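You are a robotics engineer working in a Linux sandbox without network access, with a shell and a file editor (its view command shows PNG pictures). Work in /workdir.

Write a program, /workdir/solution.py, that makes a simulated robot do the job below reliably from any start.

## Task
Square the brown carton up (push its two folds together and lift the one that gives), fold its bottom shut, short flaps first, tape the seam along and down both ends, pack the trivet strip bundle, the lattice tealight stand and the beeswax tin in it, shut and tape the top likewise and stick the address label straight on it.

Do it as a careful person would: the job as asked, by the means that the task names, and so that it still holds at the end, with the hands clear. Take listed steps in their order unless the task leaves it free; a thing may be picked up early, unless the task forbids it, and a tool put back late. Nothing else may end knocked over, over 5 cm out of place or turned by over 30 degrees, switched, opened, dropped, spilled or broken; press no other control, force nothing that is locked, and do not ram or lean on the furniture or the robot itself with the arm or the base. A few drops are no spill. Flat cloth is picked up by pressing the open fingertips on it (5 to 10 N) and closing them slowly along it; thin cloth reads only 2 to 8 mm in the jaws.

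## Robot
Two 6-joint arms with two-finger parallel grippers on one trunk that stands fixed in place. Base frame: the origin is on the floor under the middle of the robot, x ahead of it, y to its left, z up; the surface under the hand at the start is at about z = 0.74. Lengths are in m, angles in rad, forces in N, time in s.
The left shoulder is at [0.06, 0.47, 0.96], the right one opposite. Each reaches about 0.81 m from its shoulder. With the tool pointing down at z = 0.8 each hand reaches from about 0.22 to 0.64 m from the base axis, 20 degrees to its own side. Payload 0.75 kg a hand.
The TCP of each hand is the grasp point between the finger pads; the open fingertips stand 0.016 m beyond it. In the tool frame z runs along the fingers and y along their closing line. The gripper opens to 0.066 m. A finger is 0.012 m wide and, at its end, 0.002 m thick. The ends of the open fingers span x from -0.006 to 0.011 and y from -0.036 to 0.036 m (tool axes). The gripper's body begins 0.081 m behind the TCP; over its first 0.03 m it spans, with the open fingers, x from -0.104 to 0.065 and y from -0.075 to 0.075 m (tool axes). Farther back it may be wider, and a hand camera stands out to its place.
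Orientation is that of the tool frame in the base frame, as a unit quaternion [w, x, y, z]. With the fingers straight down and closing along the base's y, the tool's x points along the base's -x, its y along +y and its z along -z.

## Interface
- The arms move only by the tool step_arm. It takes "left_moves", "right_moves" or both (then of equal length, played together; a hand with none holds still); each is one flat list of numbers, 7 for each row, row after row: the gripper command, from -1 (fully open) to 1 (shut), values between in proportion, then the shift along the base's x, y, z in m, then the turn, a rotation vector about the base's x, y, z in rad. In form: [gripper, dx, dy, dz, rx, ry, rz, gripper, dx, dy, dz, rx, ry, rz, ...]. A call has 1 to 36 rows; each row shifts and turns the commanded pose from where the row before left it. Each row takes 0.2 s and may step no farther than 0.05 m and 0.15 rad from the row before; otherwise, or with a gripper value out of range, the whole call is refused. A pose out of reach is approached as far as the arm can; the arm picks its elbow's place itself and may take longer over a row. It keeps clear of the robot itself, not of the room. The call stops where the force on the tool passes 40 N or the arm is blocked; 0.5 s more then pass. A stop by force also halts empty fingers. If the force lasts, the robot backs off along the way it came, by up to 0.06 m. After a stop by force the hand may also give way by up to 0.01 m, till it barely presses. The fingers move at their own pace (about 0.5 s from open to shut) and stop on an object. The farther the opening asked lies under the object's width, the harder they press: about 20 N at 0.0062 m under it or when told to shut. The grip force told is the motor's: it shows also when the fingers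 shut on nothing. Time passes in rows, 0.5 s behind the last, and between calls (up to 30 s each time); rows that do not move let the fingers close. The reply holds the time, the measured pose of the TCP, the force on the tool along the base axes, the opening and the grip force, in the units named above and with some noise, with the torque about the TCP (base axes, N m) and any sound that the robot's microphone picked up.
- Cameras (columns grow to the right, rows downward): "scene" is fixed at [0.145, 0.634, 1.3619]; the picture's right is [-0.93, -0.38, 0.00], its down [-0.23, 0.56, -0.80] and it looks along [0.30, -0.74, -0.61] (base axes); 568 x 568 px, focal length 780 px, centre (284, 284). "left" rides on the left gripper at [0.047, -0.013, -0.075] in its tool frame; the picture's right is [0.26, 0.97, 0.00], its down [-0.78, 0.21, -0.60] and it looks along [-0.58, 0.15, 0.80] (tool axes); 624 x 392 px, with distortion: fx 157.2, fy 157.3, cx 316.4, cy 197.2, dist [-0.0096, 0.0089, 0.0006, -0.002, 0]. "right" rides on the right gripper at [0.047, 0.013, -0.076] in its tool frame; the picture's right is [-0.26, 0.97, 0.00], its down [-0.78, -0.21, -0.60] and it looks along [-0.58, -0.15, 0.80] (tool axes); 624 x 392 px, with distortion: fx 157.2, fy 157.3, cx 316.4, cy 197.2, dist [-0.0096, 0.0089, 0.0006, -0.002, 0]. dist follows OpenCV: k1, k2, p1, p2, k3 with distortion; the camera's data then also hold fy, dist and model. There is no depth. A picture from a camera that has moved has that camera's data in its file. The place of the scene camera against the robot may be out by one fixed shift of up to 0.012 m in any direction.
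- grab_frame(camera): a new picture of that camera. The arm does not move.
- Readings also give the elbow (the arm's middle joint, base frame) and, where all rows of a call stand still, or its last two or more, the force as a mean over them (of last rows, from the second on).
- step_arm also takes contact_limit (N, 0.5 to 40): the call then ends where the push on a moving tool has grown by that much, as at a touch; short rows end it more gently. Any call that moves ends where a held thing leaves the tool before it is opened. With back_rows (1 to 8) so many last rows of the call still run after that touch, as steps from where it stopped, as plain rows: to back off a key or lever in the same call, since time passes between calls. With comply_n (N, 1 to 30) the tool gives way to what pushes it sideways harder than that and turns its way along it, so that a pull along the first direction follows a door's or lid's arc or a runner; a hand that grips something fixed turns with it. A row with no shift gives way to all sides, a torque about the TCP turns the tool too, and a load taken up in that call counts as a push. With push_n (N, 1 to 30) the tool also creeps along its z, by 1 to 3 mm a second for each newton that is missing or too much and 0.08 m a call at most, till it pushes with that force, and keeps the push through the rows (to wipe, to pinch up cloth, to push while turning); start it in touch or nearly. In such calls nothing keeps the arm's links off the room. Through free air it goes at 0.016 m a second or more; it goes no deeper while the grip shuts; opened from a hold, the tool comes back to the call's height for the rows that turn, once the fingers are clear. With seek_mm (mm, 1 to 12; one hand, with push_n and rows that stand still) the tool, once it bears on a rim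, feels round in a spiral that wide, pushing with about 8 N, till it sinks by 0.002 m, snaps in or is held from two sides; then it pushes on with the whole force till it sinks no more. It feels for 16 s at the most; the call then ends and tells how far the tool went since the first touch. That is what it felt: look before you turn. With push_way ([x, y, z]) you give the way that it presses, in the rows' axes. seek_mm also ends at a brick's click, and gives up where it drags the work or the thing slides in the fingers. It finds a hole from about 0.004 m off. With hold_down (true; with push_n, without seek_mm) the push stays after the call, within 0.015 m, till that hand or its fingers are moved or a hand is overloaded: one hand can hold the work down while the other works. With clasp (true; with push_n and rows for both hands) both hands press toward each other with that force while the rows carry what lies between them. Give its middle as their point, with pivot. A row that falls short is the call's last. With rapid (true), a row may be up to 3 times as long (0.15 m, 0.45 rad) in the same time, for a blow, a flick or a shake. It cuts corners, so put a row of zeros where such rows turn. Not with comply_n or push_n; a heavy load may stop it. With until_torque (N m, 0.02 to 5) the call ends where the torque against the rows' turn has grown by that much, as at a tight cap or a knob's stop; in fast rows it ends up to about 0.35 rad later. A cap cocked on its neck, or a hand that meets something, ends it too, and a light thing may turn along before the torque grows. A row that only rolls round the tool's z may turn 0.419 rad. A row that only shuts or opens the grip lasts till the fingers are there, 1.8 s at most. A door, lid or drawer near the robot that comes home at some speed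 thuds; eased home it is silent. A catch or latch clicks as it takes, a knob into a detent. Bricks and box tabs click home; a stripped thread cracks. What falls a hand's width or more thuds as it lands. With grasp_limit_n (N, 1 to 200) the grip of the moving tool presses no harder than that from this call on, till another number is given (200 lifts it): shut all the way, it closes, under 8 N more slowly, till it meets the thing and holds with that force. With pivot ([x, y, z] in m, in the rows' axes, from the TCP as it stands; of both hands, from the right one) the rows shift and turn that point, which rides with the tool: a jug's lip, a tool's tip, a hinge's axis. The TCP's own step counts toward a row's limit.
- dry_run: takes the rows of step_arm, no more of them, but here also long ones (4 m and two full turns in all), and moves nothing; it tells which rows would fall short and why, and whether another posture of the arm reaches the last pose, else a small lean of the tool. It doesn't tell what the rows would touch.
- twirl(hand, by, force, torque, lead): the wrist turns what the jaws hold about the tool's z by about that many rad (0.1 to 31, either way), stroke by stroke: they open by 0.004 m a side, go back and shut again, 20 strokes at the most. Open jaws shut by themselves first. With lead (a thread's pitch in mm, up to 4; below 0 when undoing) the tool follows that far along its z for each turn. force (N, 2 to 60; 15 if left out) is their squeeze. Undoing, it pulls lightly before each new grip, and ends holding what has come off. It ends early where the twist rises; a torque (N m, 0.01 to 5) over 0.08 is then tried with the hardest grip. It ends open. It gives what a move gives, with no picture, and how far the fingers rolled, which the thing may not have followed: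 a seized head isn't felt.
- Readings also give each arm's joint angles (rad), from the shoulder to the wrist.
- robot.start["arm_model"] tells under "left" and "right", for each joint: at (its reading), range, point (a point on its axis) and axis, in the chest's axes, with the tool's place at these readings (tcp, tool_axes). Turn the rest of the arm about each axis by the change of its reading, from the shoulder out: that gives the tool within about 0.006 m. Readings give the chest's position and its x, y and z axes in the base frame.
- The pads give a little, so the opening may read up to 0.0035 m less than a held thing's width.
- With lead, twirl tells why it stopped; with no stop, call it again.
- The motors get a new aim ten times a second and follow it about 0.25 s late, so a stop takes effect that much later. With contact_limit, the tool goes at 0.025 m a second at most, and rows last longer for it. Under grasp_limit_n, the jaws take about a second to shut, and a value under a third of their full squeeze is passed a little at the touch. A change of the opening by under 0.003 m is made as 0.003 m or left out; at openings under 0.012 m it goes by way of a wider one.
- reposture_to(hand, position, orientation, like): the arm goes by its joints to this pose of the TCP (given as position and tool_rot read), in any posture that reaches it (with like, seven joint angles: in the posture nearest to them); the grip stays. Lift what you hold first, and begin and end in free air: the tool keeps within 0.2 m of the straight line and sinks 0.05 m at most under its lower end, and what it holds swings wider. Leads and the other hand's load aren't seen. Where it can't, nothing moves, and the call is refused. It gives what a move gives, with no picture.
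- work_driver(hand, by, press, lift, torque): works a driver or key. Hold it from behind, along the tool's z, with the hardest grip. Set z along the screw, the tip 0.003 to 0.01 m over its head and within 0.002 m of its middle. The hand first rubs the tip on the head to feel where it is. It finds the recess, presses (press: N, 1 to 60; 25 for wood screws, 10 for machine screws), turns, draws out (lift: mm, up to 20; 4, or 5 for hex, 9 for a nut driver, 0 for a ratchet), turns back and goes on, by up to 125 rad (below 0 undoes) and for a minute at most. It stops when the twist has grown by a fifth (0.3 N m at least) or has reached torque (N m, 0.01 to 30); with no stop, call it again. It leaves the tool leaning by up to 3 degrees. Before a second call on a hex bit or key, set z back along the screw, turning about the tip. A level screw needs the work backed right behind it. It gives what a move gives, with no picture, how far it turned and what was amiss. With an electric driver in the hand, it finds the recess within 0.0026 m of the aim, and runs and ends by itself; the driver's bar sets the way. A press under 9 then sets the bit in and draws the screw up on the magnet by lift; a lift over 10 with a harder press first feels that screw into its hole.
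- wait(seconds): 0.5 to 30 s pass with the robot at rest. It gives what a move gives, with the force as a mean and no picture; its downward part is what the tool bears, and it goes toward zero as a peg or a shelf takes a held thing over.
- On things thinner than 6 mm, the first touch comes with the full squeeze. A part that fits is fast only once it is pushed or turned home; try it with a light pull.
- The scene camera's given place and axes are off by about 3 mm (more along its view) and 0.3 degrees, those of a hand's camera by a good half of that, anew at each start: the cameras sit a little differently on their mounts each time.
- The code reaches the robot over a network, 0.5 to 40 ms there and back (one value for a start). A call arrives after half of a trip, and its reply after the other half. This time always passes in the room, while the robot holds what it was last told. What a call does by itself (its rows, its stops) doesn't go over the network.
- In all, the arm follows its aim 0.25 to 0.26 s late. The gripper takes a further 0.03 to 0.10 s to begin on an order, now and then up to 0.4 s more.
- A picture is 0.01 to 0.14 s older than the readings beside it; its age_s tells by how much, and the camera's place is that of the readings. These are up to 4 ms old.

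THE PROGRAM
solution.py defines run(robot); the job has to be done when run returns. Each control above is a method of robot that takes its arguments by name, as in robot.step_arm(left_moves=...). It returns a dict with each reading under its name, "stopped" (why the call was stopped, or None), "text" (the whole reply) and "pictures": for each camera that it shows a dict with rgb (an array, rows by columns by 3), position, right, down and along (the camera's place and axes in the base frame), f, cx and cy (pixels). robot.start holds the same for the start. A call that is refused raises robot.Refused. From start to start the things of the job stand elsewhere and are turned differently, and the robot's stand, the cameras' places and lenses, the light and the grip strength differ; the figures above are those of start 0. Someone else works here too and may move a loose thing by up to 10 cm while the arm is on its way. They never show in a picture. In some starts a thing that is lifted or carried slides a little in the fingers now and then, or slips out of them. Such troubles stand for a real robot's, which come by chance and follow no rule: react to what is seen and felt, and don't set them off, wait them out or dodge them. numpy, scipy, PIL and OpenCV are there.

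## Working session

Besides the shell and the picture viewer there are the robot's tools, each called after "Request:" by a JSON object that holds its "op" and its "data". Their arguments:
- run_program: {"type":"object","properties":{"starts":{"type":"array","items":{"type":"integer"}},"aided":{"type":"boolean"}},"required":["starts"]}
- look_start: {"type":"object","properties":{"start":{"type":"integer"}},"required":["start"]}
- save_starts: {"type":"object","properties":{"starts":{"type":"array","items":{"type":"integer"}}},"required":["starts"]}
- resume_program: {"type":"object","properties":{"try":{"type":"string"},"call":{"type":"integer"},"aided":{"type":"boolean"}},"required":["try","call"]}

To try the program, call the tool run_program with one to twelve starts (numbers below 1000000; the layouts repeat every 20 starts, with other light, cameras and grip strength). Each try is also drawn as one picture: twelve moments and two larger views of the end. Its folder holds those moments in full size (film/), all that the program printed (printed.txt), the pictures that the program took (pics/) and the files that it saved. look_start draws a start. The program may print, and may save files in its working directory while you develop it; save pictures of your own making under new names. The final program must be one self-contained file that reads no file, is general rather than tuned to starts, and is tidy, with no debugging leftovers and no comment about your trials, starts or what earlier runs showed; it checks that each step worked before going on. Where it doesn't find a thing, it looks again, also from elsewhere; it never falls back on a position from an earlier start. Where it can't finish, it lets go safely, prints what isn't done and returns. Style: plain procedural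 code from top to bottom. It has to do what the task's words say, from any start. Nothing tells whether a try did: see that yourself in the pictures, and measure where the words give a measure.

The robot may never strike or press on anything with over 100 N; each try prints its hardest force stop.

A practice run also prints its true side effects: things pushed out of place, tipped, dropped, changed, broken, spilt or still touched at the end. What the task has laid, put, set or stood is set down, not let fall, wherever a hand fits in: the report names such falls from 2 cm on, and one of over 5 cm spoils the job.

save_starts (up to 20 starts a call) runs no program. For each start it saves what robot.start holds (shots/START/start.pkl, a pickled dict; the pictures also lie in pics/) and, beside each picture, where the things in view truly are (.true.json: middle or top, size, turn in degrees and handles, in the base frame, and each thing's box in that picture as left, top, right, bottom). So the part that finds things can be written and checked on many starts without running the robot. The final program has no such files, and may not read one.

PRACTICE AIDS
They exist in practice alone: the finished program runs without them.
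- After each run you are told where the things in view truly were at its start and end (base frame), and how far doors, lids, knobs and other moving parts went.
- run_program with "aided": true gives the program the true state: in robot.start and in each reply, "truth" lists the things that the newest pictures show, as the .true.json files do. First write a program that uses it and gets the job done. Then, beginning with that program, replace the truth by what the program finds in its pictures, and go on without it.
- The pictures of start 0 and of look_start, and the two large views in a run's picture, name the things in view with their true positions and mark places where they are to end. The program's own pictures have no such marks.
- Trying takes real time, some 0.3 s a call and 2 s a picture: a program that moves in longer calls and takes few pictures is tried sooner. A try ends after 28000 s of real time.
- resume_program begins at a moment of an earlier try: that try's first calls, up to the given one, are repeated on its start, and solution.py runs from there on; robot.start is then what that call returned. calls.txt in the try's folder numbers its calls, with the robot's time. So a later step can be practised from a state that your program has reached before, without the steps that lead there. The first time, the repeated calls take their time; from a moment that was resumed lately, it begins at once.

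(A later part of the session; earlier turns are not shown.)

```bash
cd /workdir; cat dev/src/c_vision.py dev/src/d_find.py
```

```text
# ---------------------------------------------------------------- pictures

def ramp(values, low, high):
    return np.clip((values - low) / (high - low), 0, 1)


def colours(rgb):
    """Brightness and warmth, and how well each pixel fits each class of colour."""
    smooth = cv2.GaussianBlur(rgb.astype("f4"), (0, 0), 0.7) + 12
    light = np.log(smooth)
    tints = light[..., :2] - light[..., 1:]
    grey = np.vstack([tints[np.abs(tints).sum(-1) < 0.22][::16], np.zeros((1, 2), "f4")])
    red, yellow = np.moveaxis(tints - np.median(grey, 0), -1, 0)
    card = ramp(red + yellow, 0.15, 0.27)
    return {"light": smooth[..., 1], "warmth": smooth[..., 0] - smooth[..., 2], "card": card,
            "red": ramp(red, 0.42, 0.55), "yellow": ramp(yellow - red, 0.15, 0.25),
            "wood": card * ramp(red - yellow, -0.08, -0.03) * ramp(red, 0.55, 0.42),
            "white": ramp(light[..., 1], 4.95, 5.25) * (1 - card)}


def take(name):
    """A new picture, with what is needed to work out where its camera truly was."""
    shot = call("grab_frame", camera=name)["pictures"][name]
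    picture = {"name": name, "rgb": shot["rgb"], **colours(shot["rgb"]), "place": vec(*shot["position"]),
               "axes": np.column_stack([shot["right"], shot["down"], shot["along"]]),
               "focal": vec(shot["f"], shot.get("fy", shot["f"])), "centre": vec(shot["cx"], shot["cy"]),
               "lens": shot.get("dist", np.zeros(5)),
               "joints": {hand: read_joints(hand) for hand in HANDS},
               "gaps": {hand: opening(hand) for hand in HANDS}}
    height, width = picture["card"].shape
    pixels = np.stack(np.meshgrid(np.arange(2, width, 4), np.arange(2, height, 4)), -1)
    rays = np.dstack([(pixels - picture["centre"]) / picture["focal"], np.ones(pixels.shape[:2])])
    covered = hidden(2 * rays.reshape(-1, 3), seen_from(robot_boxes(picture), *camera_pose(picture)))
    clear = cv2.resize(1.0 - covered.reshape(rays.shape[:2]), (width - 4, height - 4))
    return {**picture, "clear": np.pad(clear, 2).astype("f4")}


def camera_pose(picture, x=None):
    """Where the camera was, by the calibration x."""
    x = BELIEF["x"] if x is None else x
    name, p, R = picture["name"], picture["place"], picture["axes"]
    mount = x[MOUNT[name]]
    p, R = p + R @ mount[:3], R @ rotation(mount[3:])
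    if name == "scene":
        return p, R
    read_p, read_R = forward(name, picture["joints"][name])
    true_p, true_R = forward(name, picture["joints"][name] + x[ZERO[name]])
    return true_p + true_R @ read_R.T @ (p - read_p), true_R @ read_R.T @ R


def project(picture, points):
    """The pixels of points that are given in the camera's axes."""
    x, y = (np.clip(points[..., i] / np.maximum(points[..., 2], 1e-3), -3, 3) for i in (0, 1))
    k1, k2, p1, p2, k3 = picture["lens"]
    r2 = x * x + y * y
    k = 1 + r2 * (k1 + r2 * (k2 + r2 * k3))
    bent = [x * k + 2 * p1 * x * y + p2 * (r2 + 2 * x * x), y * k + p1 * (r2 + 2 * y * y) + 2 * p2 * x * y]
    return np.stack(bent, -1) * picture["focal"] + picture["centre"]


def in_frame(picture, points):
    pixels = project(picture, points)
    size = vec(*picture["rgb"].shape[1::-1])
    return (points[..., 2] > 0.03) & (pixels > 2).all(-1) & (pixels < size - 3).all(-1)


def lookup(image, pixels):
    flat = pixels.reshape(len(pixels), -1, 2).astype("f4")
    values = cv2.remap(image, flat, None, cv2.INTER_LINEAR, borderMode=cv2.BORDER_REPLICATE)
    return values.reshape(pixels.shape[:-1] + image.shape[2:])


# Things are modelled as boxes: (middles, axes, half sizes), one row for each box.

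def as_boxes(boxes):
    return tuple(np.array(column) for column in zip(*boxes))


def seen_from(boxes, p, R):
    return (boxes[0] - p) @ R, R.T @ boxes[1], boxes[2]


def hidden(points, boxes):
    """Which of the points, in the camera's axes, lie behind one of the boxes."""
    middles, axes, halves = boxes
    origin = -np.einsum("kij,ki->kj", axes, middles)[:, None]
    rays = points @ axes + 1e-12
    halves = np.maximum(halves - 0.0004, 1e-5)[:, None]
    a, b = (-halves - origin) / rays, (halves - origin) / rays
    enter, leave = np.minimum(a, b).max(-1), np.maximum(a, b).min(-1)
    return ((enter < leave) & (enter < 0.999) & (leave > 0)).any(0)


DECK = vec(0, 0, 0.815), np.eye(3), vec(0.175, 0.6, 0.02)
FINGER = ((0.004, 0.012, 0.010, 0.0035), (-0.021, 0.013, 0.017, 0.0075), (-0.057, 0.024, 0.025, 0.012))
BODY = [(vec(0, 0, -0.098), vec(0.022, 0.075, 0.017)), (vec(0.045, 0, -0.1), vec(0.02, 0.035, 0.022)),
        (vec(-0.05, 0, -0.135), vec(0.054, 0.035, 0.03)), (vec(0, 0, -0.165), vec(0.04, 0.04, 0.05))]


def hand_boxes(gap):
    """The fingers and the body of a gripper, in its tool's axes."""
    fingers = [(vec(0.002, s * (gap / 2 + thickness - 0.001), z), vec(width, thickness, length))
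               for s in (1, -1) for z, length, width, thickness in FINGER]
    return [(middle, np.eye(3), half) for middle, half in fingers + BODY]


def moved(boxes, p, R):
    return [(p + R @ middle, R @ axes, half) for middle, axes, half in boxes]


def robot_boxes(picture):
    """The parts of the robot that may hide something in a picture."""
    boxes = [DECK]
    for hand in HANDS:
        p, R, points, _ = chain(hand, picture["joints"][hand] + BELIEF["x"][ZERO[hand]])
        parts = hand_boxes(picture["gaps"][hand])
        boxes += moved(parts[:6] if hand == picture["name"] else parts, p, R)
        for a, b in ((points[1], points[2]), (points[2], points[4])):
            half = vec(0.04, 0.045, np.linalg.norm(b - a) / 2 + 0.02)
            boxes.append(((a + b) / 2, frame(b - a, Z + 0.01 * X), half))
    return as_boxes(boxes)


def edge_points(halves, spacing):
    """Points along the boxes' edges: their box, their place in it and the edge's direction."""
    rows = [(k, np.insert(vec(*signs), axis, t) * half, np.eye(3)[axis])
            for k, half in enumerate(halves) for axis in range(3)
            for signs in itertools.product((-1, 1), repeat=2)
            for count in [int(2 * half[axis] / spacing)]
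            for t in (np.arange(count) + 0.5) / max(count, 1) * 2 - 1]
    return tuple(np.array(column) for column in zip(*rows))


def placed(edges, boxes, chosen=slice(None), along=0):
    box, place, direction = (column[chosen] for column in edges)
    return boxes[0][box] + np.einsum("nij,nj->ni", boxes[1][box], place + along * direction)


def edge_profiles(picture, colour, boxes, points, across, reach):
    """For each point of a model's edges: how much like that edge the pixels across it look."""
    pixels, along = project(picture, points), across[:, ::-1] * vec(1, -1)
    steps = np.arange(-reach, reach + 1.0)
    grid = (pixels[:, None, None] + steps[:, None, None] * across[:, None, None]
            + vec(-2, 0, 2)[:, None] * along[:, None, None])
    strips = lookup(np.dstack([picture["light"], 1.5 * picture["warmth"], colour]), grid)
    strips[..., :2] /= strips[..., :1].mean((1, 2), keepdims=True)
    mean = strips.mean(2)
    slope = np.linalg.norm(np.gradient(mean[..., :2], axis=1), axis=-1)
    slant = np.linalg.norm(strips[:, :, 2, :2] - strips[:, :, 0, :2], axis=-1) / 4
    strength = np.maximum(slope - 1.5 * slant - 0.008, 0)
    peaks = (slope == maximum_filter1d(slope, 3, axis=1)) * strength / (strength + 0.04)
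    aside = np.c_[2.5 * across / picture["focal"], np.zeros(len(points))] * points[:, 2:]
    outline = hidden(9 * (points + aside), boxes) * 1.0 - hidden(9 * (points - aside), boxes)
    padded = np.pad(mean[..., 2], ((0, 0), (3, 3)), "edge")
    ahead, behind = padded[:, 6:], padded[:, :-6]
    inside = np.where(outline[:, None] > 0, ahead, behind)
    right_colours = np.where(outline[:, None] == 0, 0.6 * np.maximum(ahead, behind),
                             0.25 * inside + 0.75 * np.maximum(outline[:, None] * (ahead - behind), 0))
    return peaks * right_colours, slope, outline != 0


def search(profiles, weights, J, start, spread):
    """Samples ever closer round the step of the parameters that puts most points on edges."""
    reach, rows = profiles.shape[1] // 2, np.arange(len(J))
    step = np.zeros(len(start))
    for _ in range(4):
        blur = max(0.9, 0.35 * np.sqrt(np.median(np.einsum("ni,ij,nj->n", J, spread, J))))
        soft = np.max([np.roll(profiles, k, 1) * np.exp(-k * k / (2 * blur * blur))
                       for k in range(-int(2 * blur), int(2 * blur) + 1)], axis=0)
        soft[:, [0, -1]] = 0
        tries = np.vstack([step, CHANCE.multivariate_normal(step, spread, 600)])
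        places = np.clip(np.rint(tries @ J.T + reach), 0, 2 * reach).astype(int)
        merit = soft[rows, places] @ weights - 0.003 * weights.sum() * ((start + tries) ** 2).sum(1)
        best = tries[np.argsort(-merit)[:30]]
        step, spread = best.mean(0), 0.25 * spread + 0.75 * np.cov(best.T)
    return step, spread


def refine(profiles, slope, weights, J, start):
    """Least squares on the nearest edges: the step, its information and each point's support."""
    reach, rows = profiles.shape[1] // 2, np.arange(len(J))
    steps, step = np.arange(-reach, reach + 1.0), np.zeros(len(start))
    for _ in range(3):
        near = profiles * np.exp(-(steps - (J @ step)[:, None]) ** 2 / 3.4)
        k = np.clip(near.argmax(1), 1, 2 * reach - 1)
        support = near[rows, k]
        low, mid, high = (slope[rows, k + j] for j in (-1, 0, 1))
        found = steps[k] + np.clip(0.5 * (low - high) / np.minimum(low + high - 2 * mid, -1e-6), -0.5, 0.5)
        weighted = 0.25 * J.T * support * weights
        step = np.linalg.solve(weighted @ J + np.eye(len(step)), weighted @ found - start)
    return step, weighted @ J, support


def in_sight(picture, edges, boxes, robot):
    """The edge points that can be seen: their numbers and places, the way across them and their weights."""
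    points = placed(edges, boxes)
    chosen = np.flatnonzero(in_frame(picture, points))
    chosen = chosen[~hidden(points[chosen], boxes)]
    chosen = chosen[~hidden(points[chosen], robot)]
    along = project(picture, placed(edges, boxes, chosen, 0.002)) - project(picture, points[chosen])
    length = np.linalg.norm(along, axis=1) + 1e-9
    return chosen, points[chosen], along[:, ::-1] * vec(-1, 1) / length[:, None], np.minimum(2 * length, 1)


def fit_edges(picture, colour, edges, model, covariance):
    """Fits model(y), boxes in the camera's axes, to a picture; y is near 0 by the covariance.

    Gives y, its information, a score and the share of the visible outline that was found.
    """
    root = np.linalg.cholesky(covariance)
    w, spread = np.zeros(len(root)), np.eye(len(root))
    robot = seen_from(robot_boxes(picture), *camera_pose(picture))
    for turn in range(7):
        boxes = model(root @ w)
        chosen, points, across, weights = in_sight(picture, edges, boxes, robot)
        if len(chosen) < 10:
            return {"y": 0 * w, "information": 0 * spread, "score": 0, "share": 0}
        pixels = project(picture, points)
        J = np.array([((project(picture, placed(edges, model(root @ (w + 0.01 * e)), chosen)) - pixels)
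                       * across).sum(1) / 0.01 for e in np.eye(len(w))]).T
        reach = int(np.clip(2.5 * np.percentile(np.einsum("ni,ij,nj->n", J, spread, J), 80) ** 0.5, 6, 60))
        profiles, slope, outline = edge_profiles(picture, colour, boxes, points, across, reach)
        if turn < 4:
            step, spread = search(profiles, weights, J, w, spread)
            spread = (4 if turn < 3 else 0) * spread + 1e-4 * np.eye(len(w))
        else:
            step, information, support = refine(profiles, slope, weights, J, w)
        w = w + step
    back = np.linalg.inv(root)
    return {"y": root @ w, "information": back.T @ information @ back, "score": support @ weights,
            "share": ((support > 0.1) * weights) @ outline / (weights @ outline + 3)}


CHANCE = np.random.default_rng(0)


# ---------------------------------------------------------------- the carton's model
# Its x runs along the long walls and its z toward the top flaps. The walls are numbered
# round it, 0 and 2 being the long ones; flaps 0 to 3 are their top flaps and 4 to 7 their
# bottom flaps. A flap's angle is 0 in line with its wall and 90 when shut, and the corner
# angle between walls 0 and 3 is 2 when the carton lies flat and 90 when it is square.

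LENGTH, WIDTH, CARD, FLAP = 0.21, 0.14, 0.0035, 0.07
HINGE = (0.0505, 0.047) * 2
END, FLANK, LID = LENGTH / 2 + CARD, WIDTH / 2 + CARD, HINGE[0] + CARD / 2
PANELS = 0.5 * np.array([(LENGTH, 2 * HINGE[0], CARD), (WIDTH, 2 * HINGE[1], CARD)] * 2
                        + [(LENGTH - 2 * CARD, FLAP, CARD), (WIDTH - 2 * CARD, FLAP, CARD)] * 4)
CARTON_EDGES = edge_points(PANELS, 0.008)

# One belief holds the joints' zero errors, the cameras' mounts and the carton's state.
ZERO = {"left": slice(0, 6), "right": slice(6, 12)}
MOUNT = {"left": slice(12, 18), "right": slice(18, 24), "scene": slice(24, 30)}
PLACE, TURN, CORNER, FLAPS, CARTON = slice(30, 33), slice(33, 36), 36, slice(37, 45), slice(30, 45)
RIG_SPREAD = vec(*[0.035, 0.01, 0.012, 0.07, 0.035, 0.06] * 2, *([0.0018] * 3 + [0.003] * 3) * 2,
                 *[0.012] * 3, *[0.006] * 3)
BELIEF = {}


def folds(corner):
    """The four folds between the walls, in the carton's axes."""
    short, long = WIDTH * compass(-corner), LENGTH * X
    return np.array([-long - short, long - short, long + short, short - long]) / 2


def carton(x=None):
    """The carton's middle, axes, corner angle and flap angles."""
    x = BELIEF["x"] if x is None else x
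    return x[PLACE].copy(), rotation(x[TURN]) @ BELIEF["axes"], x[CORNER], x[FLAPS].copy()


def carton_boxes(p, R, corner, flaps):
    middles, axes = np.zeros((12, 3)), np.zeros((12, 3, 3))
    ends = folds(corner)
    for wall in range(4):
        a, b = ends[wall], ends[(wall + 1) % 4]
        along = unit(b - a)
        out = vec(-along[1], along[0], 0)
        middles[wall], axes[wall] = (a + b + CARD * out) / 2, (along, Z, out)
        for flap, up in ((wall, Z), (wall + 4, -Z)):
            c, s = cos(flaps[flap]), sin(flaps[flap])
            middles[flap + 4] = middles[wall] + HINGE[wall] * up + FLAP / 2 * (c * up - s * out)
            axes[flap + 4] = along, c * up - s * out, c * out + s * up
    return middles @ R.T + p, R @ axes.transpose(0, 2, 1), PANELS


def expect(p=None, R=None, corner=None, flaps=None):
    """Sets what the carton should be like after a step; flaps maps numbers to angles."""
    x = BELIEF["x"]
    now = carton()
    BELIEF["axes"], x[TURN] = now[1] if R is None else R, 0
    x[PLACE], x[CORNER] = now[0] if p is None else p, now[2] if corner is None else corner
    for flap, angle in (flaps or {}).items():
        x[FLAPS][flap] = angle


def doubt(slide=0.004, yaw=1.5, corner=0.0, flaps=None, rise=0.0005, tilt=0.2):
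    """Widens the belief by how far the carton may have got from what is expected."""
    angles = [(flaps or {}).get(flap, 0.2) for flap in range(8)]
    spread = vec(slide, slide, rise, *np.radians([tilt, tilt, yaw]), corner, *angles)
    BELIEF["P"][CARTON, CARTON] += np.diag(spread ** 2)


def observe(picture, tries=2):
    """Improves the belief by the carton's edges in a picture; tells how well they fitted."""
    def relative(x):
        eye, axes = camera_pose(picture, x)
        p, R, corner, flaps = carton(x)
        return (p - eye) @ axes, axes.T @ R, np.r_[corner, flaps]

    def change(x):
        p, R, shape = relative(x)
        return np.r_[p - start[0], turn_between(start[1], R), shape - start[2]]

    def model(y):
        shape = start[2] + y[6:]
        return carton_boxes(start[0] + y[:3], rotation(y[3:6]) @ start[1], shape[0], shape[1:])

    x, P = BELIEF["x"], BELIEF["P"]
    start = relative(x)
    H = np.array([change(x + 1e-4 * e) / 1e-4 for e in np.eye(len(x))]).T
    C = H @ P @ H.T + np.diag(vec(*[0.0007] * 3, *[0.003] * 3, 0.1, *[0.4] * 8) ** 2)
    fit = max((fit_edges(picture, picture["card"], CARTON_EDGES, model, C) for _ in range(tries)),
              key=lambda f: f["score"])
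    if fit["share"] < 0.5 or fit["score"] < 12:
        return 0
    gain = P @ H.T @ np.linalg.inv(C)
    left = np.linalg.inv(np.linalg.inv(C) + fit["information"])
    BELIEF.update(x=x + gain @ fit["y"], P=P - gain @ (C - left) @ gain.T)
    return fit["score"]


def upper_flaps():
    """The numbers of the flaps on top, the long ones first; none while the carton lies."""
    up = carton()[1][2, 2]
    return [flap + 4 * (up < 0) for flap in (0, 2, 1, 3) if abs(up) > 0.8]


def flap_angle(flap, pictures):
    """The angle at which the edges of a flap fit the pictures best."""
    p, R, corner, flaps = carton()
    box, place, direction = edge_points(PANELS[flap + 4][None], 0.005)
    edges = [column[place[:, 1] > 0.01 - FLAP / 2] for column in (box + flap + 4, place, direction)]
    angles = np.r_[flaps[flap], -60:111:2]
    merits = 6.0 * np.exp(-((angles - flaps[flap]) / 15) ** 2)
    for picture in pictures:
        eye = camera_pose(picture)
        robot = seen_from(robot_boxes(picture), *eye)
        for k, angle in enumerate(angles):
            flaps[flap] = angle
            boxes = seen_from(carton_boxes(p, R, corner, flaps), *eye)
            chosen, points, across, weights = in_sight(picture, edges, boxes, robot)
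            if len(chosen):
                profiles = edge_profiles(picture, picture["card"], boxes, points, across, 4)[0]
                merits[k] += ((profiles * np.exp(-np.arange(-4, 5) ** 2 / 5)).max(1) - 0.07) @ weights
    return angles[merits.argmax()]


# ---------------------------------------------------------------- finding things

SURVEY = {
    "left": ((-0.5, 0.3, 0.9, -0.1, 1.9, 1.5), (-0.6, 0.0, 1.9, -0.9, 0.7, 0.6),
             (-1.1, 0.7, 0.8, 0.0, 1.5, 0.6), (-1.2, 0.2, 1.8, 0.7, 0.4, -1.0),
             (-1.0, 0.2, 1.8, -0.7, 0.6, -1.7)),
    "right": ((-0.3, -0.1, 1.6, -0.2, 1.8, -2.1), (-0.9, 0.2, 2.0, 0.7, 1.7, 0.3),
              (0.0, -0.3, 2.4, 1.0, 0.9, -1.0), (0.6, 0.2, 1.0, -0.3, 1.8, -1.7),
              (0.6, 0.2, 1.4, -0.2, 1.7, -0.4), (0.9, 0.3, 1.4, -0.1, 1.3, 1.0))}


def survey(turn):
    """Pictures of the whole table from many sides, first by one hand and then by the other."""
    pictures = []
    travel({hand: vec(*HOME[hand], 0, 1.5, 0) for hand in HANDS}, dict.fromkeys(HANDS, OPEN))
    for hand in HANDS:
        for q in SURVEY[hand]:
            swing({hand: [vec(*q) + vec(0, 0, 0, turn, 0, 0)] * 2})
            pictures.append(take(hand))
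        pictures.append(take("scene"))
        go_home(hand)
    return pictures


def patch(middle, half_x, half_y, cell):
    """A level grid of points."""
    x, y = (cell * np.arange(-int(half / cell), int(half / cell) + 1) for half in (half_x, half_y))
    return level(middle) + np.stack(np.meshgrid(x, y, [0], indexing="ij"), -1)[:, :, 0]


def mosaic(pictures, colour, points):
    """How much of a colour the pictures show at the points, the steeper views counting more."""
    total, weight = np.zeros((2, *points.shape[:-1]))
    for picture in pictures:
        eye, axes = camera_pose(picture)
        rays = (points - eye) @ axes
        steep = (eye[2] - points[..., 2]) / np.linalg.norm(rays, axis=-1)
        pixels = project(picture, rays)
        seen = lookup(picture["clear"], pixels) * (rays[..., 2] > 0.03) * (steep > 0.35) * steep ** 2
        total += seen * lookup(picture[colour], pixels)
        weight += seen
    return total / (weight + 1e-6)


def oblong(length, width, x0=0, y0=0):
    return lambda x, y: np.maximum(np.abs(x - x0) - length / 2, np.abs(y - y0) - width / 2)


def disc(radius, x0=0, y0=0):
    return lambda x, y: np.hypot(x - x0, y - y0) - radius


# A look is a list of (colour, height, outline); an outline gives the distance to its edge.
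LOOKS = {
    "carton": [("card", 0.005, oblong(LENGTH + WIDTH, 2 * (HINGE[0] + FLAP)))],
    "trivet": [("wood", 0.019, lambda x, y: oblong(0.046, 0.042, 0.047)(np.abs(x), y)),
               ("white", 0.019, oblong(0.048, 0.042))],
    "stand": [("wood", 0.025, lambda x, y: np.maximum(oblong(0.052, 0.052)(x, y), -disc(0.018)(x, y))),
              ("white", 0.022, disc(0.018))],
    "tin": [("yellow", 0.02, disc(0.02))],
    "label": [("white", 0.075, oblong(0.114, 0.076))],
    "leaflet": [("white", 0.005, oblong(0.03, 0.42, 0.015))],
    "gun": [("red", 0.04, oblong(0.12, 0.022)), ("red", 0.054, disc(0.035, 0.13, 0.024))]}
EXTENT = {"carton": 0.24, "trivet": 0.09, "stand": 0.05, "tin": 0.035, "label": 0.085,
          "leaflet": 0.24, "gun": 0.18}
YAWS = {"carton": range(-180, 0, 3), "trivet": range(-90, 90, 6), "stand": range(0, 90, 10), "tin": [0],
        "label": range(-90, 90, 5), "leaflet": range(-30, 30, 3), "gun": range(-60, 60, 3)}
TABLE_TOP = vec(0.44, -0.22, 0), 0.34, 0.68


def best_match(name, pictures, area, cell, yaws):
    """How well, where and at which heading the look of a thing best fits within an area."""
    grid = patch(area[0], area[1] + EXTENT[name], area[2] + EXTENT[name], cell)
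    allowed = (np.abs(grid - level(area[0]))[..., :2] <= area[1:]).all(-1)
    views = [mosaic(pictures, colour, grid + (TABLE + height) * Z) for colour, height, _ in LOOKS[name]]
    found = []
    for yaw in yaws:
        x, y, _ = np.moveaxis(patch(NIL, EXTENT[name], EXTENT[name], cell) @ about(Z, yaw), -1, 0)
        merit = 0
        for view, (_, _, outline) in zip(views, LOOKS[name]):
            inside = ramp(outline(x, y), cell / 2, -cell / 2)
            border = (outline(x, y) < 0.006 + 0.1 * EXTENT[name]) - inside
            kernel = inside / inside.sum() - (0.5 if name == "carton" else 1) * border / border.sum()
            merit = merit + allowed * cv2.filter2D(view, -1, kernel) / len(views)
        found.append((merit.max(), yaw, np.unravel_index(merit.argmax(), merit.shape)))
    merit, yaw, cell = max(found)
    return merit, grid[cell], yaw


def locate(name, pictures, area=TABLE_TOP):
    """The merit, place and heading of a thing on the table."""
    _, place, yaw = best_match(name, pictures, area, 0.004, YAWS[name])
    return best_match(name, pictures, (place, 0.006, 0.006), 0.001, yaw + np.arange(-6, 7) * (name != "tin"))


def lying(yaw):
    """The axes of the carton when it lies on its front wall."""
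    return np.column_stack([compass(yaw), -Z, compass(yaw + 90)])


def calibrate(pictures):
    """Finds the flat carton, either way round, and fits the arms and cameras to it."""
    _, place, yaw = best_match("carton", pictures, (vec(0.35, -0.22, 0), 0.2, 0.3), 0.006, YAWS["carton"])
    prior = np.diag(RIG_SPREAD ** -2)
    for hand in HANDS:
        J = jacobian(hand, vec(*HOME[hand], 0, 1.5, 0))
        prior[ZERO[hand], ZERO[hand]] += J.T @ J / 0.012 ** 2
    outcomes = []
    for turn in (0, 180):
        BELIEF.update(x=np.zeros(45))
        expect(place + (TABLE + CARD + WIDTH * sin(2) / 2) * Z, lying(yaw + turn), 2)
        for _ in range(2):
            BELIEF["P"] = np.pad(np.linalg.inv(prior), (0, 15))
            doubt(0.015, 3, rise=0.0002, tilt=0.05)
            scores = [observe(picture) for picture in pictures]
        outcomes.append((sum(scores), np.count_nonzero(scores), dict(BELIEF)))
    _, fitted, belief = max(outcomes, key=lambda outcome: outcome[0])
    BELIEF.update(belief)
    return fitted >= 7


THING = {}
SURE = {"trivet": 0.5, "stand": 0.3, "tin": 0.4, "label": 0.55, "leaflet": 0.3, "gun": 0.45}


def find_everything():
    """Calibrates and notes where each thing is; looks round again if something is missing."""
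    pictures = []
    for turn in (0, 0.15):
        pictures += survey(turn)
        if calibrate(pictures):
            found = {name: locate(name, pictures) for name in SURE}
            THING.update({name: seen[1:] for name, seen in found.items() if seen[0] > SURE[name]})
            if len(THING) == len(SURE):
                return
    raise RuntimeError(f"found only {list(THING)}")


def look(*cameras, **doubts):
    """Brings the belief about the carton up to date, searching wider if it is not in place."""
    pictures = [take(camera) for camera in cameras or HANDS]
    doubt(**doubts)
    for _ in range(3):
        before = BELIEF["x"].copy(), BELIEF["P"].copy()
        if sum(observe(picture) for picture in pictures):
            for flap in upper_flaps():
                if flap % 2 == 0 or carton()[3][upper_flaps()[:2]].min() < 30:
                    BELIEF["x"][FLAPS][flap] = flap_angle(flap, pictures)
            BELIEF.update(x=np.r_[before[0][:CARTON.start], BELIEF["x"][CARTON]], P=before[1])
            if sum(observe(picture) for picture in pictures):
                return pictures
        doubt(0.025, 8)
    raise RuntimeError("the carton is not to be seen where it should be")
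```

```bash
cd /workdir; cat dev/src/e_carry.py dev/src/f_carton.py dev/src/z_run.py
```

```text
# ---------------------------------------------------------------- carrying the goods

GOODS = {"trivet": vec(0.14, 0.042, 0.019), "stand": vec(0.052, 0.052, 0.04), "tin": vec(0.05, 0.05, 0.02)}
GRIP_HEIGHT = {"trivet": 0.021, "stand": 0.036, "tin": 0.021}
SYMMETRY = {"trivet": 180, "stand": 90, "tin": 30}
LEANS = (0, 10, -10, 20, -20, 30, -30, 40, -40)


def block(middle, size):
    """A box that stands on the point middle."""
    return middle + size[2] / 2 * Z, np.eye(3), size / 2


def body(name, place, yaw):
    """The boxes of a thing. Its place is on the floor under it, the table's height being 0."""
    if name == "label":
        yaw, parts = wrap(yaw, 180), [block(0.015 * X, vec(0.146, 0.12, 0.076))]
    elif name == "gun":
        parts = [block(NIL, vec(0.13, 0.03, 0.044)), block(vec(0.125, 0.024, 0), vec(0.12, 0.11, 0.058)),
                 block(vec(0.21, -0.02, 0), vec(0.08, 0.055, 0.058))]
    elif name == "leaflet":
        parts = [(vec(0.097 + s * 0.046, 0, 0.133), about(Y, -20 * s), vec(0.003, 0.21, 0.141)) for s in (1, -1)]
    else:
        parts = [block(NIL, GOODS[name] * (vec(0.9, 0.9, 1) if name == "tin" else 1))]
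    return moved(parts, place + TABLE * Z, about(Z, yaw))


def obstacles(*but):
    boxes = [DECK] + [box for name in THING if name not in but for box in body(name, *THING[name])]
    return as_boxes(boxes + ([] if "carton" in but else list(zip(*carton_boxes(*carton())))))


def outline(boxes):
    boxes = as_boxes(boxes)
    return placed(edge_points(np.maximum(boxes[2], 0.005), 0.01), boxes)


def clearance(points, boxes):
    """How near the points come to the boxes."""
    beyond = np.abs((points - boxes[0][:, None]) @ boxes[1]) - boxes[2][:, None]
    return (np.linalg.norm(np.maximum(beyond, 0), axis=-1) + np.minimum(beyond.max(-1), 0)).min()


def hand_room(p, R, boxes, points=outline(hand_boxes(OPEN))):
    points = points @ R.T + p
    near = np.linalg.norm(np.maximum(np.abs(((p - boxes[0])[:, None] @ boxes[1])[:, 0]) - boxes[2], 0), axis=1) < 0.2
    return clearance(points, [column[near] for column in boxes]) if near.any() else 0.1


def grasps(hand, name, place, yaw, lean, boxes):
    """The poses, with their room, in which a hand can hold a good at a place."""
    found = []
    for way in yaw + np.arange(0, 360, SYMMETRY[name]):
        R = frame(sin(lean) * compass(way) - cos(lean) * Z, compass(way))
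        p = place + (TABLE + GRIP_HEIGHT[name]) * Z - 0.0025 * R[:, 0]
        if postures(hand, p + 0.07 * Z, R) and postures(hand, p, R):
            found.append((hand_room(p, R, boxes), p, R))
    return sorted((g for g in found if g[0] > 0.003), key=lambda g: -g[0])


def carry_path(start, end, height, turn):
    """Up from one grasp, across at a height while turning about the upright, and down to the other."""
    first, last = start[0] + 0.07 * Z, end[0] + 0.07 * Z
    across = []
    for t in shares(max(10, abs(turn) / 7)):
        p = first + t * (last - first)
        p[2] += np.interp(t, (0, 0.15, 0.85, 1), (0, 1, 1, 0)) * max(height - p[2], 0)
        across.append((first + np.interp(t, (0.15, 0.85), (0, 1)) * level(last - first) + (p[2] - first[2]) * Z,
                       about(Z, t * turn) @ start[1]))
    return [(first, start[1]), start, (first, start[1]), *across, end]


def plan_carry(name, targets, height):
    """The best way found of taking a good to one of the targets, which come in order of merit."""
    boxes = obstacles(name)
    picks = {(hand, lean): grasps(hand, name, *THING[name], lean, boxes) for hand in HANDS for lean in LEANS}
    best = (0.003, None)
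    for rank, target in enumerate(targets):
        for (hand, lean), starts in picks.items():
            ceiling = 0.016 - 0.0001 * abs(lean) - 0.0002 * rank
            ends = grasps(hand, name, *target, lean, boxes) if starts and ceiling > best[0] else []
            for (room, *start), (other, *end) in itertools.product(starts[:4], ends[:4]):
                merit = ceiling - max(0.016 - min(room, other), 0) * ceiling / 0.016
                turn = wrap(heading(end[1][:, 1]) - heading(start[1][:, 1]))
                for turn in (turn, turn - 360 * np.sign(turn)):
                    if merit > best[0] and abs(turn) < 230:
                        path = carry_path(start, end, height, turn)
                        if best_posture(hand, path)[0] > 0.08:
                            best = merit, (hand, path, (target[0], THING[name][1] + turn))
    return best[1]


def refind(name, hand):
    """Looks for a thing from where the hand is; tells whether it is still in its place."""
    place, yaw = THING[name]
    pictures = [take(hand)]
    merit, *seen = locate(name, pictures, (place, 0.02, 0.02))
    if merit > SURE[name] and np.linalg.norm(seen[0] - place) < 0.012:
        THING[name] = seen[0], yaw + wrap(seen[1] - yaw, SYMMETRY.get(name, 360)) * (name != "tin")
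        return True
    return False


def search_for(name):
    """Looks for a thing that has been moved, first from above its last place, then everywhere."""
    pictures = []
    for hand, q in sorted(((hand, vec(*q)) for hand in HANDS for q in SURVEY[hand]),
                          key=lambda view: np.linalg.norm(level(forward(*view)[0]) - THING[name][0])):
        travel({hand: q}, {hand: OPEN})
        pictures.append(take(hand))
        go_home(hand)
        merit, *seen = locate(name, pictures, (THING[name][0], 0.16, 0.16))
        if len(pictures) > 2 and merit > SURE[name]:
            THING[name] = tuple(seen)
            return
    raise RuntimeError(f"the {name} is lost")


def carry(name, targets, height):
    """Takes a good to one of the targets; tells whether any of them was within reach."""
    for _ in range(4):
        plan = plan_carry(name, targets, height)
        if not plan:
            return False
        hand, path, target = plan
        before = THING[name]
        reach({hand: [(*path[0], OPEN)] + path})
        if not refind(name, hand):
            search_for(name)
            continue
        turn = THING[name][1] - before[1]
        start = THING[name][0] + about(Z, turn) @ (path[1][0] - before[0]), about(Z, turn) @ path[1][1]
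        path = carry_path(start, path[-1], height, target[1] - THING[name][1])
        if pick_and_put(hand, GOODS[name][1], path):
            THING[name] = target
            return True
        search_for(name)
    raise RuntimeError(f"the {name} could not be carried")


def pick_and_put(hand, width, path):
    """Grips gently, carries, sets down and lets go; tells whether the good came all the way."""
    def holding():
        return abs(opening(hand) - width) < 0.007

    above, (end, R) = path[-2][0], path[-1]
    go({hand: path[0]})
    settle(hand, within=0.002)
    go({hand: path[1]}, step=0.015)
    go({hand: (None, None, width - 0.012)}, still=3, grasp_limit_n=12)
    arrived = holding()
    if arrived:
        try:
            go({hand: path[2]}, step=0.015)
            play({hand: path[3:-1]})
            settle(hand, within=0.002)
            go({hand: (end + 0.008 * Z,)}, step=0.015)
            arrived = holding()
            go({hand: (end - 0.002 * Z,)}, step=0.004, free=False)
        except RuntimeError:
            if holding():
                raise
            arrived = False
    go({hand: (None, None, min(width + 0.012, OPEN))}, still=1, grasp_limit_n=200)
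    shift({hand: (above[2] if arrived else max(path[0][0][2], ARM[hand]["p"][2])) * Z - ARM[hand]["p"][2] * Z})
    go_home(hand)
    return arrived


def table_places(name, busy, wish):
    """Free places for a good among the other things, the nearest to the wished one first."""
    others = obstacles(name)
    leftmost = THING["label"][0][1] + 0.1
    shape = outline(body(name, NIL, 0))
    found = []
    for x, y in itertools.product(np.arange(0.26, 0.61, 0.02), np.arange(leftmost - 0.03, -0.3, -0.02)):
        for yaw in {"trivet": (0, 45, 90, 135), "stand": (0, 45), "tin": (0,)}[name]:
            points = shape @ about(Z, yaw).T + vec(x, y, 0)
            on_table = points[:, 0].min() > 0.225 and points[:, 1].max() < leftmost
            if on_table and clearance(points, others) > 0.012 and clearance(points, busy) > 0.007:
                found.append((np.linalg.norm(vec(x, y, 0) - wish), (vec(x, y, 0), yaw)))
    return [target for _, target in sorted(found, key=lambda f: f[0])][:60]


def make_room(busy):
    """Moves those goods aside that lie where the carton and the hands will be."""
    for _ in range(2 * len(GOODS)):
        in_the_way = [name for name in GOODS if clearance(outline(body(name, *THING[name])), busy) < 0.005]
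        if not any(carry(name, table_places(name, busy, THING[name][0]), 0.87) for name in in_the_way):
            break
    if in_the_way:
        raise RuntimeError(f"there is no room to put the {in_the_way[0]} aside")


# ---------------------------------------------------------------- erecting the carton

SITE = {}
ON_FLAPS = TABLE + HINGE[0] + FLAP
ON_BOTTOM = TABLE + LID
CLASP_GAP, CLASP_SHIFT = 0.032, 0.048


def outward(R, hand):
    """The direction out of that end of the carton which is nearer to a hand."""
    return R[:, 0] * np.sign(R[1, 0]) * SIDE[hand]


def fold_tool(R, hand):
    return frame(-cos(38) * Z - sin(38) * outward(R, hand), -X)


def clasp_aim(hand, p, R, grip, back=0.0, force=0.0):
    """Open fingertips on an end wall. The grip is (place, camera's side, lean) in the carton's axes."""
    out = outward(R, hand)
    point = p + R @ grip[0] + (END + back) * out
    return *touching(point, -out, R @ grip[1], grip[2]), CLASP_GAP, -force * out


def away(R):
    """The level direction across the carton, away from the robot."""
    return unit(np.cross(outward(R, "left"), Z))


def roll_path(p, R, rising, end, offset, camera, lean=0):
    """The carton's poses, each with its grip, as it is lifted, rolled a quarter and set down."""
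    turn = wrap(90 - heading(R[:, 0]), 180)
    path = [(p, R, (offset @ R, camera @ R, 0))]
    for t in np.linspace(0, 1, 16):
        axes = about(Z, t * turn) @ about(np.cross(rising, Z), 90 * t) @ R
        path.append((level(p + t * (end - p)) + 0.9 * Z, axes, (offset @ R, camera @ R, t * lean)))
    return path + [(end, *path[-1][1:])]


def onto_flaps(p, R, corner, spot):
    middle = level(p + CLASP_SHIFT / np.tan(np.radians(corner)) * R[:, 0]) + (TABLE + FLANK) * Z
    return roll_path(middle, R, -R[:, 2], spot + ON_FLAPS * Z, CLASP_SHIFT * Z, R[:, 2])


def onto_side(p, R, _, spot):
    return roll_path(p, R, away(R), spot + (TABLE + FLANK) * Z, CLASP_SHIFT * away(R), -Z)


def onto_bottom(p, R, _, spot):
    return roll_path(p, R, R[:, 2], spot + ON_BOTTOM * Z, CLASP_SHIFT * Z + 0.033 * R[:, 2], -R[:, 2], -12)


def plan_site():
    """Chooses where to open and to work the carton; gives the boxes that must then be free."""
    p, R, _, _ = carton()
    fixed = obstacles("carton", *GOODS)
    goods = [outline(body(name, *THING[name])) for name in GOODS]

    def clasps(*steps):
        return [(hand, *clasp_aim(hand, *step, back)[:2])
                for step in steps for hand in HANDS for back in (0, 0.02)]

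    def opening_needs(place, turn):
        axes = lying(90 * np.sign(R[1, 0]) + turn)
        poses = clasps(onto_flaps(place - WIDTH / 2 * axes[:, 0], axes, 90, place)[0])
        poses += [(hand, *tip_at(place + TABLE * Z + far * outward(axes, hand), fold_tool(axes, hand)))
                  for hand in HANDS for far in (0.175, 0.195)]
        bent = place - 0.12 * axes[:, 0] + (TABLE + 0.053) * Z
        slid = [blend((p, R), (place + p[2] * Z, axes), t) for t in (0.25, 0.5, 0.75, 1)]
        return poses, [*zip(*carton_boxes(bent, axes, 135, np.zeros(8)))] + [
            (*step, vec(LENGTH + WIDTH, 0.01, 2 * (HINGE[0] + FLAP)) / 2) for step in slid]

    def working_needs(place, _):
        first = onto_side(place + ON_FLAPS * Z, frame(-Z, Y), 90, place)
        second = onto_bottom(*first[-1][:2], 90, place)
        sizes = [(yaw, vec(2 * END + 0.02, 2 * FLANK + 0.01, 0.1)) for yaw in range(0, 180, 20)]
        sizes.append((90, vec(2 * END + 0.01, 2 * (HINGE[0] + FLAP) + 0.01, 0.1)))
        return clasps(first[0], first[-1], second[0], second[-1]), [
            box for yaw, size in sizes for box in moved([block(NIL, size)], place + TABLE * Z, about(Z, yaw))]

    def best(needs, usual, shifts, turns):
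        rated = []
        for x, y, turn in itertools.product((0.32, 0.31), usual + shifts, turns):
            poses, boxes = needs(vec(x, y, 0), turn)
            room = min(hand_room(*aim, fixed) if postures(hand, *aim) else -1 for hand, *aim in poses)
            boxes += [box for _, *aim in poses for box in moved(hand_boxes(CLASP_GAP), *aim)]
            in_the_way = sum(clearance(points, as_boxes(boxes)) < 0.005 for points in goods)
            cost = (400 * max(0.006 - room, 0) + 0.8 * in_the_way
                    + 12 * abs(y - usual) + 30 * (0.32 - x) + 0.05 * abs(turn))
            rated.append((cost, (vec(x, y, 0), turn), boxes))
        return min(rated, key=lambda r: r[0])[1:]

    (SITE["spot"], _), working = best(working_needs, -0.17, np.arange(-0.02, 0.07, 0.01), [0])
    SITE["flat"], unfolding = best(opening_needs, -0.21, np.arange(-0.04, 0.17, 0.02), (0, -8, -16))
    return as_boxes(working + unfolding)


def drag():
    """Slides the flat carton under the open fingertips to where it is to be opened."""
    goal, slant = SITE["flat"]
    for attempt in range(5):
        p, R, _, _ = carton()
        turn = wrap(90 + slant - heading(R[:, 0]), 180)
        if np.abs(level(p) - goal).max() < 0.008 and abs(turn) < 3:
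            return
        spot = np.clip(0.3 - p[0], 0, 0.04) * away(R) + 0.01 * R[:, 0]
        path = [touching(level(p + t * (goal - p)) + about(Z, t * turn) @ spot + (TABLE + 0.012) * Z,
                         -Z, -about(Z, t * turn) @ away(R), 0) for t in np.linspace(0, 1, 15)]
        if attempt == 0:
            reach({"right": [(path[0][0] + 0.15 * Z, path[0][1], OPEN)] + path})
            look("right", slide=0.003)
            if np.linalg.norm(carton()[0] - p) > 0.01:
                continue
        go({"right": (path[0][0] + 0.015 * Z, path[0][1])})
        go({"right": (*path[0], None, -9 * Z)}, step=0.006, free=False)
        play({"right": [(*aim, None, -9 * Z) for aim in path]}, free=False)
        went = level(pose("right")[0] - path[-1][0])
        go({"right": (ARM["right"]["p"] + 0.01 * Z,)}, step=0.006, free=False)
        shift({"right": 0.15 * Z})
        expect(goal + went + p[2] * Z, about(Z, turn) @ R)
        look("right", slide=0.012, yaw=5)
    raise RuntimeError("the flat carton would not slide into place")


def open_folds(height):
    """Pushes the two folds together, lifts the one that gives and bends it well past square."""
    p, R, _, _ = carton()
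    u = unit(level(R[:, 0]))
    anchor, lifter = HANDS if u[1] < 0 else HANDS[::-1]
    tools = {hand: fold_tool(R, hand) for hand in HANDS}

    def beside(back, z):
        return {hand: (*tip_at(level(carton()[0]) + (0.175 + back) * outward(carton()[1], hand) + z * Z, tools[hand]), 0)
                for hand in HANDS}

    reach({hand: [(*beside(0.04, TABLE + 0.13)[hand][:2], OPEN), beside(0, TABLE)[hand]] for hand in HANDS})
    look(slide=0.002, yaw=0.5)
    go(beside(0.018, TABLE + 0.012))
    go(beside(0.015, TABLE - 0.008), step=0.005, free=False)
    touch = {hand: fingertips(hand)[2] for hand in HANDS}
    ends = {anchor: beside(0.004, touch[anchor] + 0.001)[anchor][0], lifter: beside(0.004, touch[lifter] + height)[lifter][0]}
    go({hand: (ends[hand] + 0.011 * outward(R, hand) + 0.001 * Z,) for hand in HANDS})
    go({hand: (ends[hand],) for hand in HANDS}, step=0.005)
    settle(*HANDS, within=0.0007, weights=vec(0.3, 0.3, 1))
    ends = {anchor: ends[anchor] + 0.003 * u - 0.001 * Z, lifter: ends[lifter] - 0.005 * u}
    for force, lift in ((2, 0), (10, 0), (14, 0.012)):
        go({anchor: (ends[anchor], None, None, force * u), lifter: (ends[lifter] + lift * Z, None, None, -force * u)},
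           step=0.004, still=2 * (lift > 0))
        print('   fold',force,[(h,((fingertips(h)[2]-touch[h])*1000).round(1),((pose(h)[0]-ARM[h]['p'])@u*1000).round(1)) for h in HANDS])
    base, start = pose(anchor)[0], pose(lifter)[0]

    def arc(angle):
        return start + WIDTH * ((cos(angle) - cos(7)) * u + (sin(angle) - sin(7)) * Z)

    for angle, force in ((12, 10), (20, 7), (35, 5), (50, 4), (65, 3), (80, 3)):
        push = force * unit(arc(angle) - base)
        go({anchor: (base, None, None, push - 4 * Z), lifter: (arc(angle), None, None, -push)}, step=0.008)
        print('   arc',angle,[(h,((pose(h)[0]-ARM[h]['p'])*1000).round(0)) for h in HANDS])
    go({lifter: (arc(88), None, None, -u - 3 * Z)}, step=0.008)
    go({anchor: (base - 0.03 * u + 0.03 * Z,)})
    go({anchor: (base - 0.12 * u + 0.2 * Z, None, OPEN)})
    play({lifter: [(arc(angle), None, None, -u - 3 * Z) for angle in np.arange(90, 136, 3)]})
    call("wait", seconds=3)
    play({lifter: [(arc(angle) + 0.015 * Z,) for angle in np.arange(130, 74, -5)]}, free=False)
    go({lifter: (ARM[lifter]["p"] + 0.06 * u + 0.08 * Z, None, OPEN)}, step=0.02)
    expect(level(p) - WIDTH / 2 * (1 - cos(83)) * u + (TABLE + CARD + WIDTH / 2 * sin(83)) * Z, corner=83)
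    look(slide=0.01, yaw=3, corner=5, rise=0.001, flaps=dict.fromkeys(range(8), 1))


def roll_over(plan):
    """Clasps the carton by its ends and takes it along the path that a plan gives."""
    def aims(step, back=0.0, force=0.0, up=0.0):
        return {hand: clasp_aim(hand, step[0] + up * Z, *step[1:], back + felt[hand], force) for hand in HANDS}

    felt = dict.fromkeys(HANDS, 0)
    path = plan(*carton()[:3], SITE["spot"])
    reach({hand: [(*aims(path[0], 0.07, up=0.1)[hand][:2], OPEN)] + [aims(step)[hand] for step in path] for hand in HANDS})
    go({hand: (*aim[:2], OPEN) for hand, aim in aims(path[0], 0.06, up=0.05).items()})
    look(slide=0.002, yaw=0.5, corner=0.5)
    path = plan(*carton()[:3], SITE["spot"])
    go(aims(path[0], 0.025, up=0.03))
    go(aims(path[0], 0.02))
    settle(*HANDS, within=0.002)
    go(aims(path[0], -0.008), step=0.006, free=False)
    felt = {hand: (pose(hand)[0] - ARM[hand]["p"]) @ outward(path[0][1], hand) - 0.008 for hand in HANDS}
    print('   felt',felt)
    go(aims(path[0], force=7))
    go(aims(path[1], force=7), step=0.015)
    play({hand: [aims(step, force=7)[hand] for step in path[2:-1]] for hand in HANDS})
    print('   held',[(h,((pose(h)[0]-ARM[h]['p'])*1000).round(0)) for h in HANDS])
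    go(aims(path[-1], force=7, up=0.015), step=0.015)
    go(aims(path[-1], force=7, up=-0.003), step=0.005)
    go(aims(path[-1], 0.02), step=0.01, free=False)
    go(aims(path[-1], 0.025, up=0.03))
    go({hand: (*aim[:2], OPEN) for hand, aim in aims(path[-1], 0.08, up=0.1).items()})
    expect(*path[-1][:2])
    look(slide=0.008, yaw=3, corner=4, rise=0.001, flaps=dict.fromkeys(range(8), 1.5))


def begin(robot):
    LINK.update(robot=robot, reading=robot.start)
    BELIEF.update(x=np.zeros(45), P=np.zeros((45, 45)), axes=np.eye(3))
    for hand in HANDS:
        ARM[hand] = {"gap": OPEN, "bias": SAG}
        adopt(hand)
```

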